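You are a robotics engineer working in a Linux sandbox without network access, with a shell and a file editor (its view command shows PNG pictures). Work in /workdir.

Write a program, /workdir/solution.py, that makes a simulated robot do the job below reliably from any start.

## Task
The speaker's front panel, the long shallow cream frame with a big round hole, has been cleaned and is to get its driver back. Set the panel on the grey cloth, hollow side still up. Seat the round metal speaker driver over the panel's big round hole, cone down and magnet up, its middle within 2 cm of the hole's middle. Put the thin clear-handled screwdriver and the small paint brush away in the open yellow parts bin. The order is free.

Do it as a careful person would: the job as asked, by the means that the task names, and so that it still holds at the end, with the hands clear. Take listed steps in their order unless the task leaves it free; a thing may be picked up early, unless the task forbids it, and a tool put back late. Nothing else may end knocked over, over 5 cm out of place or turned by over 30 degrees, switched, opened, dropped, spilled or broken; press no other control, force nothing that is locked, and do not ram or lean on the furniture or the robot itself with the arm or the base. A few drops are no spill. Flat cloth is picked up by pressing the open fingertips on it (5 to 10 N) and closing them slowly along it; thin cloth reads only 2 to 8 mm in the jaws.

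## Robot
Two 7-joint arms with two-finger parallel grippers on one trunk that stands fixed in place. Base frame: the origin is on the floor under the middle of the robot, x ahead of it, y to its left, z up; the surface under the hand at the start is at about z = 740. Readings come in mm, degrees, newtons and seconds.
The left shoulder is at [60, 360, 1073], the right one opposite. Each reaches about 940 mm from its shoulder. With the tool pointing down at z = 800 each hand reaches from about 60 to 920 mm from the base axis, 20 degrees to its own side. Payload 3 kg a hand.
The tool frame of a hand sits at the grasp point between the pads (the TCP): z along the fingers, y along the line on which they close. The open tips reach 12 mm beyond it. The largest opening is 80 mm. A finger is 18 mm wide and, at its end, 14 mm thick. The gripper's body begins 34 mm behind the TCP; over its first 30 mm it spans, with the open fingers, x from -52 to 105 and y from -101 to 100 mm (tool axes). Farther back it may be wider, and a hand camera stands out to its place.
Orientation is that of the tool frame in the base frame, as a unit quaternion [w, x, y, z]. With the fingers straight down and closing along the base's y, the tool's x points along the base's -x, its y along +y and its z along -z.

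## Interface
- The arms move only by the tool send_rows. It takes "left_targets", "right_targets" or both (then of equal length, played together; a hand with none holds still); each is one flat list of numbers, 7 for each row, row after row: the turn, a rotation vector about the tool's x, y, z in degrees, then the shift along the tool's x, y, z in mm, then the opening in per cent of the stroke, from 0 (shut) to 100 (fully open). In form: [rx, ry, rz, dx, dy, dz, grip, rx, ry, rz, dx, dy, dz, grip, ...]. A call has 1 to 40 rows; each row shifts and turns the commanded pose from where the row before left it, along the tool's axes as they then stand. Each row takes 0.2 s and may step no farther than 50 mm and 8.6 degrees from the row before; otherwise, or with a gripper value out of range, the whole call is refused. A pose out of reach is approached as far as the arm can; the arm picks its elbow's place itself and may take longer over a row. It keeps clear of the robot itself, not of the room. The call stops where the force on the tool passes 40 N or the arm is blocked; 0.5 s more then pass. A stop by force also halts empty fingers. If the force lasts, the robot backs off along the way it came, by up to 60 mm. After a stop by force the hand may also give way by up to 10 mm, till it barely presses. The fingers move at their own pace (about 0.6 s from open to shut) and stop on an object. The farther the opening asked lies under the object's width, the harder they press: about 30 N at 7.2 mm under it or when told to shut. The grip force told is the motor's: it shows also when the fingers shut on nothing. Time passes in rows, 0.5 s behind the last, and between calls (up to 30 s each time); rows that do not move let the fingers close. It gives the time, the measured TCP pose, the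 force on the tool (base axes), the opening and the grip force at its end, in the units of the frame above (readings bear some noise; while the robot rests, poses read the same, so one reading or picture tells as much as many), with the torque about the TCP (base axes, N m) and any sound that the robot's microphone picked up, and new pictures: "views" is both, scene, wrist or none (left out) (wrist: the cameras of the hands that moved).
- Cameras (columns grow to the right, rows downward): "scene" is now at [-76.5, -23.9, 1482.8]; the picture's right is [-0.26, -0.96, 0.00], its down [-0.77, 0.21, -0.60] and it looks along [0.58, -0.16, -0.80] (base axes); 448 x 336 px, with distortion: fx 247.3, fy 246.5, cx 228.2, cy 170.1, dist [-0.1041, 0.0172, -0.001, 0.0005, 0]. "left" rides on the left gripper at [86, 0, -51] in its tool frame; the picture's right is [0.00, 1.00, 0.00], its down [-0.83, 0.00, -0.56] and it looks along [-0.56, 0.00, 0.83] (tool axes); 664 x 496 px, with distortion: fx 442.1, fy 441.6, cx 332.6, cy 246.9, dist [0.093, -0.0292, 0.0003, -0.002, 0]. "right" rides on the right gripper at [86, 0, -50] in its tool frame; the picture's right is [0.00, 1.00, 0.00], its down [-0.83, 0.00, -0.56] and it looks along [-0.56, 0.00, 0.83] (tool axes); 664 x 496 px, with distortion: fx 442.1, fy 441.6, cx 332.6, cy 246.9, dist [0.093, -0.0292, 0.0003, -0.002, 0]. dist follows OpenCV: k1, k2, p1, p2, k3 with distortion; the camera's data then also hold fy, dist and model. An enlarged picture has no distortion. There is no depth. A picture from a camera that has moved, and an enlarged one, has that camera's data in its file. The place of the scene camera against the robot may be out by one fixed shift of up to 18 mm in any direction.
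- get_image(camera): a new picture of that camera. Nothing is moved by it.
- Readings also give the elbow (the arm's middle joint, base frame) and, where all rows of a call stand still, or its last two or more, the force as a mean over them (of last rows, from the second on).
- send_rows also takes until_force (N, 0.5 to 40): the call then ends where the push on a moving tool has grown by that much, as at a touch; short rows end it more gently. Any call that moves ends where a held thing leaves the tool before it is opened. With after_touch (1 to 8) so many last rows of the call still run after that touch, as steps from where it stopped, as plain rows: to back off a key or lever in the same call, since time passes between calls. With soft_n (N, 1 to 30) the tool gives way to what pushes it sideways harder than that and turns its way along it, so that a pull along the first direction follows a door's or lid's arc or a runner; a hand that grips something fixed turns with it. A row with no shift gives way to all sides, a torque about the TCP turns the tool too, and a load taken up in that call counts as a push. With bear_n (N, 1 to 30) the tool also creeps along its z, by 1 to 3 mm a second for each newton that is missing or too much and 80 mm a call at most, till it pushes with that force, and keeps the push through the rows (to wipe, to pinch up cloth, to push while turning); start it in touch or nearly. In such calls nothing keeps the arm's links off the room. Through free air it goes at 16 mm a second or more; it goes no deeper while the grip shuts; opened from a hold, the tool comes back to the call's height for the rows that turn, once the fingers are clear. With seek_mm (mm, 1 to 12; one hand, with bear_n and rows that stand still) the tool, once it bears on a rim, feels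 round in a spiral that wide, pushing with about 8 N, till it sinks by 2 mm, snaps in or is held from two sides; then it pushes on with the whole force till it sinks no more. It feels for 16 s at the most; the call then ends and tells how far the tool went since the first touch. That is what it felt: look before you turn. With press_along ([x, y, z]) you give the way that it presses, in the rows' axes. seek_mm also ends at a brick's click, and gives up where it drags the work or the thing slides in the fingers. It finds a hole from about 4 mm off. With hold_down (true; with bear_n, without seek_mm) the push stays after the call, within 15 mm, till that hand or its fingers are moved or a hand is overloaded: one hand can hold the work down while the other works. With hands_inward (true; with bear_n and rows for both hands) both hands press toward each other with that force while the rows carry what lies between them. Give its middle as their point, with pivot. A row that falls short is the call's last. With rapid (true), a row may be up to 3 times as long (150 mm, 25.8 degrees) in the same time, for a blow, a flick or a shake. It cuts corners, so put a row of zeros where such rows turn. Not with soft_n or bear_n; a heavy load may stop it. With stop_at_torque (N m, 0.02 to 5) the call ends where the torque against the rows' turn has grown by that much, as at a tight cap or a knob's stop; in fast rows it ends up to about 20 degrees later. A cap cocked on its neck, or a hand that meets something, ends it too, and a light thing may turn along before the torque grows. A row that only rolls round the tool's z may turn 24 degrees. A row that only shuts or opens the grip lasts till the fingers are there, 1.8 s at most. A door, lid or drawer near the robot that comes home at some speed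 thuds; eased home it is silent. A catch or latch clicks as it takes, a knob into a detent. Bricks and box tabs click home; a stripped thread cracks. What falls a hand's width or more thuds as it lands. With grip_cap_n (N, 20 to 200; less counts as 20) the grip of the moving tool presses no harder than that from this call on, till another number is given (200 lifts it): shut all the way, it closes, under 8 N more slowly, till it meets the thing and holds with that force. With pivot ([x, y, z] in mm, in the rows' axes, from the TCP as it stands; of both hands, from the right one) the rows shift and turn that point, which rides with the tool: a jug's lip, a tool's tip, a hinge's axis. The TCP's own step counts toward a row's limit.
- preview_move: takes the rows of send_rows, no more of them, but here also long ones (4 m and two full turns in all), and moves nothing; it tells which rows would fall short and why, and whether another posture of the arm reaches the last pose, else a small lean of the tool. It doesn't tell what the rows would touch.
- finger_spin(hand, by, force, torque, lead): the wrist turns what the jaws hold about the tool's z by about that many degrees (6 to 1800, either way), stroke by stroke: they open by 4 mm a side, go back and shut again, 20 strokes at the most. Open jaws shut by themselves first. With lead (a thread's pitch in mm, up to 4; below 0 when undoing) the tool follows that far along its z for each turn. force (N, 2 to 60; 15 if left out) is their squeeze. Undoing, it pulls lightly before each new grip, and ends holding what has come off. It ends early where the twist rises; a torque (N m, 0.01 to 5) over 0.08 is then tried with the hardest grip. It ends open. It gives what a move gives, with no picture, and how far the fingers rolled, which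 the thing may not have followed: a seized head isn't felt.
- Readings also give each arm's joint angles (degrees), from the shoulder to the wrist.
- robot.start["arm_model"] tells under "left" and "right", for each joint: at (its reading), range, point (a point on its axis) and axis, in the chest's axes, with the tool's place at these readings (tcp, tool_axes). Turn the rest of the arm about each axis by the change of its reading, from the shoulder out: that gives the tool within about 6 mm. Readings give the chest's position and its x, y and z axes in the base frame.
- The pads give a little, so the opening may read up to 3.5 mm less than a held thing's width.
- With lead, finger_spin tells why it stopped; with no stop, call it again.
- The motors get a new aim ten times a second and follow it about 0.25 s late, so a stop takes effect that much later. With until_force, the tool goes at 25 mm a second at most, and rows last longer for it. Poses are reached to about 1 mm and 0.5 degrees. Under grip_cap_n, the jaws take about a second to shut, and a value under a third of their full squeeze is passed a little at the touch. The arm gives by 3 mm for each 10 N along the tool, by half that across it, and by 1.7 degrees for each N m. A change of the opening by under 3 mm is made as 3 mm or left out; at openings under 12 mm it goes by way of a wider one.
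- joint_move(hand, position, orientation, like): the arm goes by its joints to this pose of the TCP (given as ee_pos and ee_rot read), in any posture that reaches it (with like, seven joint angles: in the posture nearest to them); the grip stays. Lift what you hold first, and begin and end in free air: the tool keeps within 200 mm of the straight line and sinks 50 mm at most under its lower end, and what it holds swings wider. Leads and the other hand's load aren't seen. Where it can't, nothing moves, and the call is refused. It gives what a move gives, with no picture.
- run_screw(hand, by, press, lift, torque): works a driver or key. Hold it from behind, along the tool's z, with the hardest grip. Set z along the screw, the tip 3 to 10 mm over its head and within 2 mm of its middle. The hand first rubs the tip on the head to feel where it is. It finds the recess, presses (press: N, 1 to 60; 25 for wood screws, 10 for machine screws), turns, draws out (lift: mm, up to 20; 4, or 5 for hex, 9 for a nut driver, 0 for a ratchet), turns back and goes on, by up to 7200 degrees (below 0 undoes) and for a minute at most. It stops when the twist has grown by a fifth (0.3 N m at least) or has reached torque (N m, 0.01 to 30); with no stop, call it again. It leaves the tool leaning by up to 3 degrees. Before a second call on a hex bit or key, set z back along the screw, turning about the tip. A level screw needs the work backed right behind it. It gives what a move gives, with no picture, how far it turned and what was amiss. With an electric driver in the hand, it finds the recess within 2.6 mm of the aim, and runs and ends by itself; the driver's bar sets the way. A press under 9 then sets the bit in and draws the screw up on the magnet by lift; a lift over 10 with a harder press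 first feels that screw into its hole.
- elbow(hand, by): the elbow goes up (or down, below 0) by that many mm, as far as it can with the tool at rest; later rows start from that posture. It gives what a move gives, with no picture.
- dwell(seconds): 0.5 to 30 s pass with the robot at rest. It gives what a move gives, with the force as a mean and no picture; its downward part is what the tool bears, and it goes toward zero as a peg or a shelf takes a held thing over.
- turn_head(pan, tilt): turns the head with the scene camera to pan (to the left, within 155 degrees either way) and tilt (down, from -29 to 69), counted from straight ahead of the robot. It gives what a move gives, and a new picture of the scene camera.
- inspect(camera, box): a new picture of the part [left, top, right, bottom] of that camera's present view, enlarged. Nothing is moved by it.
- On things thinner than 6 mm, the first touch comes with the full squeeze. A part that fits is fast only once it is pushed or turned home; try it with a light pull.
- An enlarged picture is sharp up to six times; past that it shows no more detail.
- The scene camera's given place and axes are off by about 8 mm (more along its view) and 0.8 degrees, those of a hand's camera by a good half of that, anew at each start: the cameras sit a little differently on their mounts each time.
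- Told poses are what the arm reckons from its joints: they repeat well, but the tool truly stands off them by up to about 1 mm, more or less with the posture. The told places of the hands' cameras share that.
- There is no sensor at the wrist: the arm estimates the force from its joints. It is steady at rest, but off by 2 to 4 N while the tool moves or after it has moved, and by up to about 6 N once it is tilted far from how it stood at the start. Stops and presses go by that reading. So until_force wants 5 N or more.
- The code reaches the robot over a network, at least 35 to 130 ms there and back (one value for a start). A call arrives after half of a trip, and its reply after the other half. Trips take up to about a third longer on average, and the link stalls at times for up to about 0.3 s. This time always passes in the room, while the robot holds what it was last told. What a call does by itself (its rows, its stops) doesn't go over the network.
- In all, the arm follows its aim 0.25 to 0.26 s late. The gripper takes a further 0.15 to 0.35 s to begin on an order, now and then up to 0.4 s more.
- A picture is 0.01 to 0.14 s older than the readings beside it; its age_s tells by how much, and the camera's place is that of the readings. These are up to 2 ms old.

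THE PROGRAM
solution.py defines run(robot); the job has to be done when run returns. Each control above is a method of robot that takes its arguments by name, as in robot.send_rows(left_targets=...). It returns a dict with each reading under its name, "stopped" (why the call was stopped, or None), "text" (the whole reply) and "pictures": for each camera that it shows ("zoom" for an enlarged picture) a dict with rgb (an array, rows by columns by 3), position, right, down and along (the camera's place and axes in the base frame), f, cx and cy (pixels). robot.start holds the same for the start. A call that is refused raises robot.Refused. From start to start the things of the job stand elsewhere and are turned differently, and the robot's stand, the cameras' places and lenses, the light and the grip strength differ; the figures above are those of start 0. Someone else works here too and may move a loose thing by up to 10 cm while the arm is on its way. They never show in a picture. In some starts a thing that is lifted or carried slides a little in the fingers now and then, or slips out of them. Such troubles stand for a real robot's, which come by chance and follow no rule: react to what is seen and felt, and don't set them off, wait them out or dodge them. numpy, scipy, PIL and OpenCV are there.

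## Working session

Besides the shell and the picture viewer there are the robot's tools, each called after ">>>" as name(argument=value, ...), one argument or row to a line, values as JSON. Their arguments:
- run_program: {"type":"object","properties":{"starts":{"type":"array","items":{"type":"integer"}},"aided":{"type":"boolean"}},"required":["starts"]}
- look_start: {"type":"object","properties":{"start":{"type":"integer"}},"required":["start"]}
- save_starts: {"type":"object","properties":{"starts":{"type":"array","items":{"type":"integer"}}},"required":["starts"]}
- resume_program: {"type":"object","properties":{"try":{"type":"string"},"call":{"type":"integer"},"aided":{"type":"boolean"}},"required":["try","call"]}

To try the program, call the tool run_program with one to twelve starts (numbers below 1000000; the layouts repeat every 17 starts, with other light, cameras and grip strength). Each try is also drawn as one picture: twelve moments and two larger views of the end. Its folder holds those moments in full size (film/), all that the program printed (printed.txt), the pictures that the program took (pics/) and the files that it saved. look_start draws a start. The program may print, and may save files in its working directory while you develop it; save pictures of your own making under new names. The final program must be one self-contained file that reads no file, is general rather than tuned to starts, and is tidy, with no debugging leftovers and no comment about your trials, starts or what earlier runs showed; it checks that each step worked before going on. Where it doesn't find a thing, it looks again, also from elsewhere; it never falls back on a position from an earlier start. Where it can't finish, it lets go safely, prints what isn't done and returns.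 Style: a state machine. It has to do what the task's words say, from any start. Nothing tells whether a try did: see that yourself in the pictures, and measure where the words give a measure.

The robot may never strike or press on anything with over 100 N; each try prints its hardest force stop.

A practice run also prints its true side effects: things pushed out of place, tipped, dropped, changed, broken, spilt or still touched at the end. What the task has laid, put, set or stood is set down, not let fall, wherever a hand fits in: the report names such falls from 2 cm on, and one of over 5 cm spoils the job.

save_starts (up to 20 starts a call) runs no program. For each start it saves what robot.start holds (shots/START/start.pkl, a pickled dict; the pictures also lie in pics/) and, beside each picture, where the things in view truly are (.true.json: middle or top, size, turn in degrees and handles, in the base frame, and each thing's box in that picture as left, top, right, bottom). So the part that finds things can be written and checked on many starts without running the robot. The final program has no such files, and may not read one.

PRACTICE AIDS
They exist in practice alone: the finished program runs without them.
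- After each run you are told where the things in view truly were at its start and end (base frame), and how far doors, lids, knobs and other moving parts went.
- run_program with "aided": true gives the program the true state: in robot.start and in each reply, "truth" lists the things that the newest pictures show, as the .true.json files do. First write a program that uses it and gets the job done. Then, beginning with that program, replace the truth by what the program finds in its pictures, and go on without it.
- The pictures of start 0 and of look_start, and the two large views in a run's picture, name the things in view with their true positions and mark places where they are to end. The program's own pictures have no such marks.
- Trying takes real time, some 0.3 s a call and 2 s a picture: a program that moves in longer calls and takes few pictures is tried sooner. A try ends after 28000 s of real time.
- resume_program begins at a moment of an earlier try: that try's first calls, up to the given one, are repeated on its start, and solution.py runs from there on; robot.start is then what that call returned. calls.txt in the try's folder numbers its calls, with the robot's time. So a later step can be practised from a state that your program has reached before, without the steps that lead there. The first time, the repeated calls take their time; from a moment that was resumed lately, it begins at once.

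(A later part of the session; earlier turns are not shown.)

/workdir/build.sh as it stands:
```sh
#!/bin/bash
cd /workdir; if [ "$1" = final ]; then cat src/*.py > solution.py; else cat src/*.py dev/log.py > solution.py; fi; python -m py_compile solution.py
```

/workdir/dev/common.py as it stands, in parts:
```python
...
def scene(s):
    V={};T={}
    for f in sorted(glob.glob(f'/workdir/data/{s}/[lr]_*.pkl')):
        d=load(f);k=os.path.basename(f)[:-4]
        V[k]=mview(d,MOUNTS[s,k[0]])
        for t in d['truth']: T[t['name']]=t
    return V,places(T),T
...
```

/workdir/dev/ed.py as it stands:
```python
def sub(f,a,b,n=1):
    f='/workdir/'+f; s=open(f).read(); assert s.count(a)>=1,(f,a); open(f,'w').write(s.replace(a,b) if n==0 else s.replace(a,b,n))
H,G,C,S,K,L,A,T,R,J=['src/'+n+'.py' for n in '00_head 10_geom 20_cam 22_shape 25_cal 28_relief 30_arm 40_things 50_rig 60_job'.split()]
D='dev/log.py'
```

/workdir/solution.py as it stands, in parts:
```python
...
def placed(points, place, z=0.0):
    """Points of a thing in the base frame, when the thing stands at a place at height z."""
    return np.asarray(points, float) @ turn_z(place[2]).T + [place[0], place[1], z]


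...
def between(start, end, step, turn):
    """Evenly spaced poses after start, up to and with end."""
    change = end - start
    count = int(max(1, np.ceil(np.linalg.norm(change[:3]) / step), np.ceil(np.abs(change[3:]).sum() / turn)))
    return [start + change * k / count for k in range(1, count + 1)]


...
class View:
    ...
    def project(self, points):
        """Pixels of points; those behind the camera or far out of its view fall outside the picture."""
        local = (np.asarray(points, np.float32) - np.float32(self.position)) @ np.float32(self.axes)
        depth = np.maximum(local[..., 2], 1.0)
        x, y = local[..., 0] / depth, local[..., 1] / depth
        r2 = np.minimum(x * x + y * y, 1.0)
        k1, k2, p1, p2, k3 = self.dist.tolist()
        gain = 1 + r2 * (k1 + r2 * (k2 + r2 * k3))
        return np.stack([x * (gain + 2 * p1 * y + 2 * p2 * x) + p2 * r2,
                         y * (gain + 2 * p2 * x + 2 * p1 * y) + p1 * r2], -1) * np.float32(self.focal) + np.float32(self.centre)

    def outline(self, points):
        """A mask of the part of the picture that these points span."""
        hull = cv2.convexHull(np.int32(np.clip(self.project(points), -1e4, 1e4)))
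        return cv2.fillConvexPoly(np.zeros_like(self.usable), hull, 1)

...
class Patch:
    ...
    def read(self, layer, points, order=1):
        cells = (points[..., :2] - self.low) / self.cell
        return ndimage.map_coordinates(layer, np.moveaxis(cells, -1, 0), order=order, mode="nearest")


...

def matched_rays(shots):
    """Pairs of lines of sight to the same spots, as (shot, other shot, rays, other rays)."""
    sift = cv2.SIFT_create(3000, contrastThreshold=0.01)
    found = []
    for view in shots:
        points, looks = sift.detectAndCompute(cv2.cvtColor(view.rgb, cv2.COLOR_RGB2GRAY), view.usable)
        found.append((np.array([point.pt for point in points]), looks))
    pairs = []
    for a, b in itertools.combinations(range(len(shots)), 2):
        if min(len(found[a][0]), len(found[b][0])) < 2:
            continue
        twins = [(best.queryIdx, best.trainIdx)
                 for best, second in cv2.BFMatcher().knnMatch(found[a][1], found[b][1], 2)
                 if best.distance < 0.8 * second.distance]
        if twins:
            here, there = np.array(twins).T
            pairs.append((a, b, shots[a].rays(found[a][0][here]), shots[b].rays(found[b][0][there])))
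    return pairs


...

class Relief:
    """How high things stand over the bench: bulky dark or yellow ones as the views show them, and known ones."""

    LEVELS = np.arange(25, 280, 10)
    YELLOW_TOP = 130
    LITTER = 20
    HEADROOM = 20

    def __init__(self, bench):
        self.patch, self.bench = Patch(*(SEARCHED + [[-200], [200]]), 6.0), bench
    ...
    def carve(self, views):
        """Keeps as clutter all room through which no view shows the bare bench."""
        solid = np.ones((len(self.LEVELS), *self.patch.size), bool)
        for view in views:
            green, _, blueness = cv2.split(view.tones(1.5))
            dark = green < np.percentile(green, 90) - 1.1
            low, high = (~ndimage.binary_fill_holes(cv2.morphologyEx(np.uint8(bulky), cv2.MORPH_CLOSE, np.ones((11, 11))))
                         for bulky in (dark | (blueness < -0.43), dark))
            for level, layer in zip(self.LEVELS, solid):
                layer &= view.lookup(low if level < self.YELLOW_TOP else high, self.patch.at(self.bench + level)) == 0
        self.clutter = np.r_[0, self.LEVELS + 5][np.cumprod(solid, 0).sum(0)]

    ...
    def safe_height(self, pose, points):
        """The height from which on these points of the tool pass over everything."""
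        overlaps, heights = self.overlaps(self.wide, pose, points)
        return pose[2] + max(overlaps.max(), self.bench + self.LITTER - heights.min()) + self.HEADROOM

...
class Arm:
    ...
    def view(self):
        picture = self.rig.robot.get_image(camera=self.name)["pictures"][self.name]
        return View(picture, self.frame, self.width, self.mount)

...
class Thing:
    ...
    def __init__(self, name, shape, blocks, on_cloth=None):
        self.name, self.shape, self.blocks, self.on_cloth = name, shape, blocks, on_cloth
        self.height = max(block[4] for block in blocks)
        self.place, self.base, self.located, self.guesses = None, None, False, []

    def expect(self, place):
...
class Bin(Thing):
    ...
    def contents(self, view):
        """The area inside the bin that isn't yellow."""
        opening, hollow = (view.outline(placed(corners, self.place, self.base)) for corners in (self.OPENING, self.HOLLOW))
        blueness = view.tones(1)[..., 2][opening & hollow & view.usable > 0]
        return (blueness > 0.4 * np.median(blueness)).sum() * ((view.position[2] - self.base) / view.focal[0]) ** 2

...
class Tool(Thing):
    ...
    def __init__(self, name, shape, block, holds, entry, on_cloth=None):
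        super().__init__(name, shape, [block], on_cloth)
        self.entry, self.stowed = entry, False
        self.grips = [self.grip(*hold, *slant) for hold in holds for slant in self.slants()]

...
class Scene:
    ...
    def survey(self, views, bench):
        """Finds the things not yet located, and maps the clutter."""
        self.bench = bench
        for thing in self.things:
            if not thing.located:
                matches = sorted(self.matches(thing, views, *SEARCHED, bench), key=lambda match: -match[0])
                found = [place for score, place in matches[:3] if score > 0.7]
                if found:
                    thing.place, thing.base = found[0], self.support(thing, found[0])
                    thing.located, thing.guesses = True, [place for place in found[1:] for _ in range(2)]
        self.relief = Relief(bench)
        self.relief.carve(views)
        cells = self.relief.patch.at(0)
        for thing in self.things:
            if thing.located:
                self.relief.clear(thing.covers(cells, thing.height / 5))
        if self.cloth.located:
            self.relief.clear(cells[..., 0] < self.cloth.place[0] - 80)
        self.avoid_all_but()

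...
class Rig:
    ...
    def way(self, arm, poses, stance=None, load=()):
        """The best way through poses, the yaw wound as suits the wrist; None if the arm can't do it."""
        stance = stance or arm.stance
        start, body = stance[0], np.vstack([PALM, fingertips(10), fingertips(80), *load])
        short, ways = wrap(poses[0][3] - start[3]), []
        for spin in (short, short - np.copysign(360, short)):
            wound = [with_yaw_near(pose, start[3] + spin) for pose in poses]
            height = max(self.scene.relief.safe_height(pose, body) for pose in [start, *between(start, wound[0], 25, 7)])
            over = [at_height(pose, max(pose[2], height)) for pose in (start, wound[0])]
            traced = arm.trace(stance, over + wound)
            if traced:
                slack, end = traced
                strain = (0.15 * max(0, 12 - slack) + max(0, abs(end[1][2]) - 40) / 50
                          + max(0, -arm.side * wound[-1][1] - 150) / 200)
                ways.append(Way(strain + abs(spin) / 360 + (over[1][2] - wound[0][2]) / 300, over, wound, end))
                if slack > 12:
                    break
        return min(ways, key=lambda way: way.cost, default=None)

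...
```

>>> run_program(
  starts=[35,39,40],
)

```text
start 35: the program ran to its end; ended at 134 s after 62 calls; force stops 0; side effects: none; picture: runs/021_start35/film.png
truly, at the start (base frame, mm): speaker front panel middle [425.0, -340.0, 773.0], turned -90.0 degrees; grey cleaning cloth middle [416.0, 141.0, 742.0], its own corners [[297.0, 288.0, 743.0], [288.0, 8.0, 741.0], [529.0, -3.0, 743.0], [537.0, 277.0, 743.0]], 100% lying open; speaker driver middle [373.0, -182.0, 764.0], turned -90.0 degrees; front panel driver seat top [433.0, -340.0, 752.0], turned -90.0 degrees; clear tester screwdriver middle [442.0, -53.0, 745.0], turned 140.0 degrees; yellow parts bin middle [752.0, 102.0, 802.0], turned 126.0 degrees; small paint brush middle [775.0, 315.0, 745.0], turned -153.0 degrees; yellow charger board middle [580.0, -316.0, 751.0], turned -153.0 degrees; memory stick cap middle [580.0, -226.0, 746.0], turned -41.0 degrees; tan tone board middle [626.0, -295.0, 748.0], turned -137.0 degrees; small volume board middle [587.0, -415.0, 748.0], turned -177.0 degrees; maroon cover plate middle [635.0, -370.0, 746.0], turned -180.0 degrees; black memory stick middle [594.0, -210.0, 746.0], turned -41.0 degrees; copper wire loop middle [577.0, -457.0, 742.0], turned -90.0 degrees; brown amplifier board middle [704.0, -313.0, 746.0], turned -122.0 degrees; brown board chip middle [622.0, -476.0, 741.0], turned -30.0 degrees
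truly, at the end (base frame, mm): speaker front panel middle [417.0, 139.0, 777.0], turned -1.0 degrees; grey cleaning cloth middle [416.0, 141.0, 742.0], its own corners [[297.0, 288.0, 743.0], [288.0, 8.0, 741.0], [529.0, -3.0, 743.0], [537.0, 277.0, 743.0]], 100% lying open; speaker driver middle [373.0, -182.0, 764.0], turned -90.0 degrees; front panel driver seat top [417.0, 147.0, 756.0], turned -1.0 degrees; clear tester screwdriver middle [442.0, -53.0, 745.0], turned 140.0 degrees; yellow parts bin middle [752.0, 102.0, 802.0], turned 126.0 degrees; small paint brush middle [775.0, 315.0, 745.0], turned -153.0 degrees; tall subwoofer bass knob middle [677.0, 619.0, 945.0], turned to 0.0 degrees (shut 0.0, open 270.0); black lead plug middle [469.0, 494.0, 774.0], turned -99.0 degrees; red lead plug middle [484.0, 492.0, 774.0], turned -99.0 degrees; soldering iron middle [414.0, 628.0, 752.0], turned -120.0 degrees; multimeter range dial middle [528.0, 514.0, 771.0], turned to 0.0 degrees (shut 0.0, open 338.0); red test probe middle [364.0, 523.0, 747.0], turned -52.0 degrees; soldering iron plug middle [547.0, 721.0, 782.0], turned -138.0 degrees; digital multimeter middle [531.0, 514.0, 754.0], turned -99.0 degrees; red test lead middle [356.0, 444.0, 743.0]
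truly, parts that move: tall subwoofer bass knob turns from 0 (shut) to 270 (open) degrees: 0 at the start, 0 to 0 on the way, 0 at the end; multimeter range dial turns from 0 (shut) to 338 (open) degrees: 0 at the start, 0 to 0 on the way, 0 at the end
All done.

start 39: the program ran to its end; ended at 151 s after 69 calls; force stops 0; side effects: none; picture: runs/021_start39/film.png
truly, at the start (base frame, mm): speaker front panel middle [425.0, -440.0, 773.0], turned -90.0 degrees; grey cleaning cloth middle [416.0, 41.0, 742.0], its own corners [[297.0, 188.0, 743.0], [288.0, -92.0, 741.0], [529.0, -103.0, 743.0], [537.0, 178.0, 743.0]], 100% lying open; speaker driver middle [444.0, -296.0, 764.0], turned -42.0 degrees; front panel driver seat top [433.0, -440.0, 752.0], turned -90.0 degrees; clear tester screwdriver middle [442.0, -153.0, 745.0], turned 140.0 degrees; yellow parts bin middle [698.0, 6.0, 802.0], turned -68.0 degrees; small paint brush middle [817.0, 240.0, 745.0], turned 126.0 degrees; yellow charger board middle [580.0, -415.0, 751.0], turned -153.0 degrees; memory stick cap middle [580.0, -326.0, 746.0], turned -41.0 degrees; tan tone board middle [626.0, -395.0, 748.0], turned -137.0 degrees; small volume board middle [587.0, -515.0, 748.0], turned -177.0 degrees; black memory stick middle [595.0, -310.0, 746.0], turned -41.0 degrees; maroon cover plate middle [635.0, -470.0, 746.0], turned -180.0 degrees; copper wire loop middle [577.0, -557.0, 742.0], turned -90.0 degrees; brown amplifier board middle [704.0, -412.0, 746.0], turned -122.0 degrees; brown board chip middle [622.0, -576.0, 741.0], turned -30.0 degrees
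truly, at the end (base frame, mm): speaker front panel middle [415.0, 41.0, 777.0], turned 179.0 degrees; grey cleaning cloth middle [416.0, 41.0, 742.0], its own corners [[297.0, 188.0, 743.0], [288.0, -92.0, 741.0], [529.0, -103.0, 743.0], [537.0, 178.0, 743.0]], 100% lying open; speaker driver middle [444.0, -296.0, 764.0], turned -42.0 degrees; front panel driver seat top [415.0, 33.0, 756.0], turned 179.0 degrees; clear tester screwdriver middle [442.0, -153.0, 745.0], turned 140.0 degrees; yellow parts bin middle [698.0, 6.0, 802.0], turned -68.0 degrees; small paint brush middle [817.0, 240.0, 745.0], turned 126.0 degrees; tall subwoofer bass knob middle [677.0, 519.0, 945.0], turned to 0.0 degrees (shut 0.0, open 270.0); soldering iron plug middle [547.0, 621.0, 782.0], turned -138.0 degrees; soldering iron middle [414.0, 528.0, 752.0], turned -120.0 degrees; soldering iron rest middle [415.0, 715.0, 759.0], turned -90.0 degrees; black power strip middle [572.0, 635.0, 755.0], turned -138.0 degrees; black lead plug middle [469.0, 394.0, 774.0], turned -99.0 degrees; dusty relay board middle [560.0, -631.0, 753.0], turned -30.0 degrees; red lead plug middle [484.0, 392.0, 774.0], turned -99.0 degrees; multimeter range dial middle [528.0, 414.0, 771.0], turned to 0.0 degrees (shut 0.0, open 338.0)
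truly, parts that move: tall subwoofer bass knob turns from 0 (shut) to 270 (open) degrees: 0 at the start, 0 to 0 on the way, 0 at the end; multimeter range dial turns from 0 (shut) to 338 (open) degrees: 0 at the start, 0 to 0 on the way, 0 at the end
All done.

start 40: the program ran to its end; ended at 131 s after 68 calls; force stops 0; side effects: none; picture: runs/021_start40/film.png
truly, at the start (base frame, mm): speaker front panel middle [337.0, -409.0, 773.0], turned 84.0 degrees; grey cleaning cloth middle [366.0, 91.0, 742.0], its own corners [[247.0, 238.0, 743.0], [238.0, -42.0, 741.0], [479.0, -53.0, 743.0], [487.0, 227.0, 743.0]], 100% lying open; speaker driver middle [359.0, -239.0, 764.0], turned 7.0 degrees; front panel driver seat top [329.0, -408.0, 752.0], turned 84.0 degrees; clear tester screwdriver middle [392.0, -103.0, 745.0], turned 140.0 degrees; yellow parts bin middle [648.0, 146.0, 802.0], turned 96.0 degrees; small paint brush middle [715.0, 357.0, 745.0], turned 114.0 degrees; yellow speaker cabinet middle [694.0, -168.0, 797.0], turned -84.0 degrees; tan tone board middle [576.0, -345.0, 748.0], turned -137.0 degrees; yellow charger board middle [530.0, -366.0, 751.0], turned -153.0 degrees; black memory stick middle [544.0, -260.0, 746.0], turned -41.0 degrees; memory stick cap middle [530.0, -276.0, 746.0], turned -41.0 degrees; brown amplifier board middle [654.0, -363.0, 746.0], turned -122.0 degrees; spray trigger middle [835.0, -534.0, 914.0], turned to -0.0 degrees (shut 0.0, open 22.0); maroon cover plate middle [585.0, -420.0, 746.0], turned -180.0 degrees; small volume board middle [537.0, -465.0, 748.0], turned -177.0 degrees
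truly, at the end (base frame, mm): speaker front panel middle [365.0, 91.0, 777.0], turned 180.0 degrees; grey cleaning cloth middle [366.0, 91.0, 742.0], its own corners [[247.0, 238.0, 743.0], [238.0, -42.0, 741.0], [479.0, -53.0, 743.0], [487.0, 227.0, 743.0]], 100% lying open; speaker driver middle [359.0, -239.0, 764.0], turned 7.0 degrees; front panel driver seat top [365.0, 83.0, 756.0], turned 180.0 degrees; clear tester screwdriver middle [392.0, -103.0, 745.0], turned 140.0 degrees; yellow parts bin middle [648.0, 146.0, 802.0], turned 96.0 degrees; small paint brush middle [715.0, 357.0, 745.0], turned 114.0 degrees; tall subwoofer bass knob middle [627.0, 569.0, 945.0], turned to 0.0 degrees (shut 0.0, open 270.0); soldering iron plug middle [497.0, 671.0, 782.0], turned -138.0 degrees; soldering iron middle [364.0, 578.0, 752.0], turned -120.0 degrees; multimeter range dial middle [478.0, 464.0, 771.0], turned to 0.0 degrees (shut 0.0, open 338.0); dusty relay board middle [510.0, -581.0, 753.0], turned -30.0 degrees; black power strip middle [522.0, 685.0, 755.0], turned -138.0 degrees; digital multimeter middle [481.0, 464.0, 754.0], turned -99.0 degrees; red test probe middle [314.0, 473.0, 747.0], turned -52.0 degrees; copper wire loop middle [527.0, -507.0, 742.0], turned -90.0 degrees
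truly, parts that move: spray trigger turns from 0 (shut) to 22 (open) degrees: -0 at the start, -0 to -0 on the way, -0 at the end; tall subwoofer bass knob turns from 0 (shut) to 270 (open) degrees: 0 at the start, 0 to 0 on the way, 0 at the end; multimeter range dial turns from 0 (shut) to 338 (open) degrees: 0 at the start, 0 to 0 on the way, 0 at the end
All done.
```

```bash
cd /workdir && ./build.sh; python dev/sum.py runs/021_*; awk '/== PLAN brush/{f=1} f' runs/020_start40/log.txt | cut -c1-190 | head -16
```

```text
021_start35 | pan r 8,-50/0,30,0 w22.9 touch8.4   min pan1.43 clo1.63 dq3 t=128
021_start39 | pan r 8,-50/0,30,0 w23.1 touch8.6 Ur Ur   min pan1.42 clo1.63 dq8 t=146
021_start40 | pan l 8,-50/0,30,0 w22.8 touch8.3   min pan1.30 clo1.67 dq4 t=125
== PLAN brush t=128
   plan left 45 0 13 180 0 0
== PICK brush t=128
      l move (696 399 944 -66 0 0) e=(-0.2 0.7 -1.0) w=41.4 F=(-1 -0 1) q=(-2 24 -2 106 1 51 -70) dq=0 
      l feel (696 399 883 -66 0 0) e=(-0.2 -0.9 0.2) w=41.4 F=(-1 1 1) q=(-2 29 -2 108 0 44 -70) dq=1 
   v19 see brush True 1.55 (715.3 355.7 114.5) / 0.71 (694.0 395.3 295.0)
      l move (697 397 883 -66 0 0) e=(0.1 0.7 0.3) w=41.4 F=(-1 1 0) q=(-2 29 -1 108 1 44 -70) dq=0 
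      l feel (697 397 808 -66 0 0) e=(0.5 0.1 0.6) w=41.4 F=(0 2 0) q=(-1 37 -2 107 3 36 -71) dq=1 
   v20 see brush True 1.50 (715.3 355.3 114.5) / 0.73 (693.7 397.0 294.4)
      l feel (697 397 761 -66 0 0) e=(-0.5 -0.6 -0.4) w=41.4 F=(-1 2 0) q=(-1 43 -2 105 2 32 -70) dq=1 
      l feel (697 397 748 -66 0 0) e=(-0.5 -0.7 11.8) w=41.4 F=(-0 1 1) q=(-1 43 -2 105 2 32 -70) dq=2 STOP the force on the tool changed by as much as was asked; the c
   !! Setback the fingers don't get down around it
== RECOVER brush t=143
      l move (696 396 1130 -66 0 0) e=(0.6 1.3 -0.3) w=41.4 F=(0 0 -0) q=(-2 14 -2 91 0 75 -69) dq=1 
      l swing from z=1130 q=(10 -10 -24 120 -5 69 -12) 
      l swing from z=1130 q=(1 -30 -31 135 -16 72 -22) 
```

```bash
cd /workdir && python - <<'E'
import sys; sys.path.insert(0,'dev')
from ed import *
sub(C,'''        return np.stack([x * (gain + 2 * p1 * y + 2 * p2 * x) + p2 * r2,
                         y * (gain + 2 * p2 * x + 2 * p1 * y) + p1 * r2], -1) * np.float32(self.focal) + np.float32(self.centre)
''','''        gain = gain + 2 * p1 * y + 2 * p2 * x
        bent = np.stack([x * gain + p2 * r2, y * gain + p1 * r2], -1)
        return bent * np.float32(self.focal) + np.float32(self.centre)
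''')
sub(C,'''        gain = 1 + r2 * (k1 + r2 * (k2 + r2 * k3))
        gain = gain + 2 * p1 * y + 2 * p2 * x
''','''        gain = 1 + r2 * (k1 + r2 * (k2 + r2 * k3)) + 2 * p1 * y + 2 * p2 * x
''')
sub(L,'''            low, high = (~ndimage.binary_fill_holes(cv2.morphologyEx(np.uint8(bulky), cv2.MORPH_CLOSE, np.ones((11, 11))))
                         for bulky in (dark | (blueness < -0.43), dark))
''','''            low, high = ~filled_in(dark | (blueness < -0.43)), ~filled_in(dark)
''')
sub(L,'''class Relief:
''','''def filled_in(mask):
    return ndimage.binary_fill_holes(cv2.morphologyEx(np.uint8(mask), cv2.MORPH_CLOSE, np.ones((11, 11))))


class Relief:
''')
sub(T,'''        opening, hollow = (view.outline(placed(corners, self.place, self.base)) for corners in (self.OPENING, self.HOLLOW))
''','''        opening, hollow = (view.outline(placed(corners, self.place, self.base))
                           for corners in (self.OPENING, self.HOLLOW))
''')
sub(R,'''            height = max(self.scene.relief.safe_height(pose, body) for pose in [start, *between(start, wound[0], 25, 7)])
''','''            crossing = [start, *between(start, wound[0], 25, 7)]
            height = max(self.scene.relief.safe_height(pose, body) for pose in crossing)
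''')
sub(K,'''
def matched_rays(shots):''','''
# ---------------------------------------------------------------- camera mounts

def matched_rays(shots):''')
sub(T,'''        self.place, self.base, self.located, self.guesses = None, None, False, []
''','''        self.place, self.base, self.guesses = None, None, []
        self.located = self.stowed = False
''')
sub(T,'''        self.entry, self.stowed = entry, False
''','''        self.entry = entry
''')
sub(T,'''            if not thing.located:
                matches = sorted(''','''            if not (thing.located or thing.stowed):
                matches = sorted(''')
E
./build.sh final; awk 'length>120 {print FILENAME": "FNR": "length}' solution.py; grep -n -B3 -A3 "^# ------" solution.py | grep -c . ; grep -n "^# " solution.py; grep -n "open(\|pickle\|truth\|import " solution.py; wc solution.py
python - <<'E'
import ast,re
s=open('/workdir/solution.py').read(); t=ast.parse(s)
names=set()
for n in ast.walk(t):
    if isinstance(n,(ast.FunctionDef,ast.ClassDef)): names.add(n.name)
    if isinstance(n,ast.Name) and isinstance(n.ctx,ast.Store): names.add(n.id)
    if isinstance(n,ast.Attribute) and isinstance(n.ctx,ast.Store): names.add(n.attr)
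    if isinstance(n,ast.arg): names.add(n.arg)
    if isinstance(n,ast.alias): names.add(n.asname or n.name)
print([n for n in names if len(re.findall(r'\b'+n+r'\b',s))<2])
print(re.findall(r'[^\n]\n\n\n\n|[^\n]\n(?:def|class) ',s))
E
ls runs/020_start34 runs/020_start34/pics | head -40; cat dev/binview.py
```

```text
71
23:# Views that cover the bench and show how each camera sits: spot looked at, distance, yaw, pitch.
32:# ---------------------------------------------------------------- geometry
100:# ---------------------------------------------------------------- pictures
178:# ---------------------------------------------------------------- finding shapes
180:# An edge's kind: the field that shows it, and the sign of the change toward the edge's left.
348:# ---------------------------------------------------------------- camera mounts
402:# ---------------------------------------------------------------- obstacles
404:# What of the hand, behind its fingers, can meet something from above; in the tool's axes.
471:# ---------------------------------------------------------------- arms
635:# ---------------------------------------------------------------- things
924:# ---------------------------------------------------------------- getting about
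1045:# ---------------------------------------------------------------- the job
8:import itertools
9:from collections import Counter
10:from contextlib import suppress
11:from enum import Enum, auto
12:from typing import NamedTuple
14:import cv2
15:import numpy as np
16:from scipy import ndimage
17:from scipy.optimize import least_squares
18:from scipy.spatial.transform import Rotation
1103:    def is_open(self, thing):
1227:        ready = target.located and not (target in self.scene.work and self.is_open(target))
 1324  6978 60694 solution.py
['recover', 'carry', 'locate', 'plan', 'lift', 'choose', 'pick']
[]
runs/020_start34:
calls.txt
clutter.npy
film
film.png
log.txt
pics
printed.txt
solution.py
v01.pkl
v02.pkl
v03.pkl
v04.pkl
v05.pkl
v06.pkl
v07.pkl
v08.pkl
v09.pkl
v10.pkl
v11.pkl
v12.pkl
v13.pkl
v14.pkl
v15.pkl
v16.pkl
v17.pkl
v18.pkl
v19.pkl
v20.pkl
v21.pkl
v22.pkl
v23.pkl
v24.pkl
v25.pkl
v26.pkl
v27.pkl
v28.pkl
v29.pkl
v30.pkl

"""python dev/binview.py runs/... : the last look into the bin of each run, cropped"""
from common import *
import re
ims=[]
for d in sys.argv[1:]:
    l=[l for l in open(d+'/log.txt') if 'see bin True' in l][-1]
    v=rview(d+'/'+l.split()[0]+'.pkl'); p=np.array(re.search(r'\(([^)]*)\)',l).group(1).split(),float)
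    im=np.ascontiguousarray(ortho(v,p,760,150,110,1.5)); cv2.putText(im,d[-7:],(4,16),0,.55,(255,255,255),2); ims.append(im)
while len(ims)%3: ims.append(ims[0]*0)
cv2.imwrite('/tmp/a.png',np.vstack([np.hstack(ims[i:i+3]) for i in range(0,len(ims),3)]))
```

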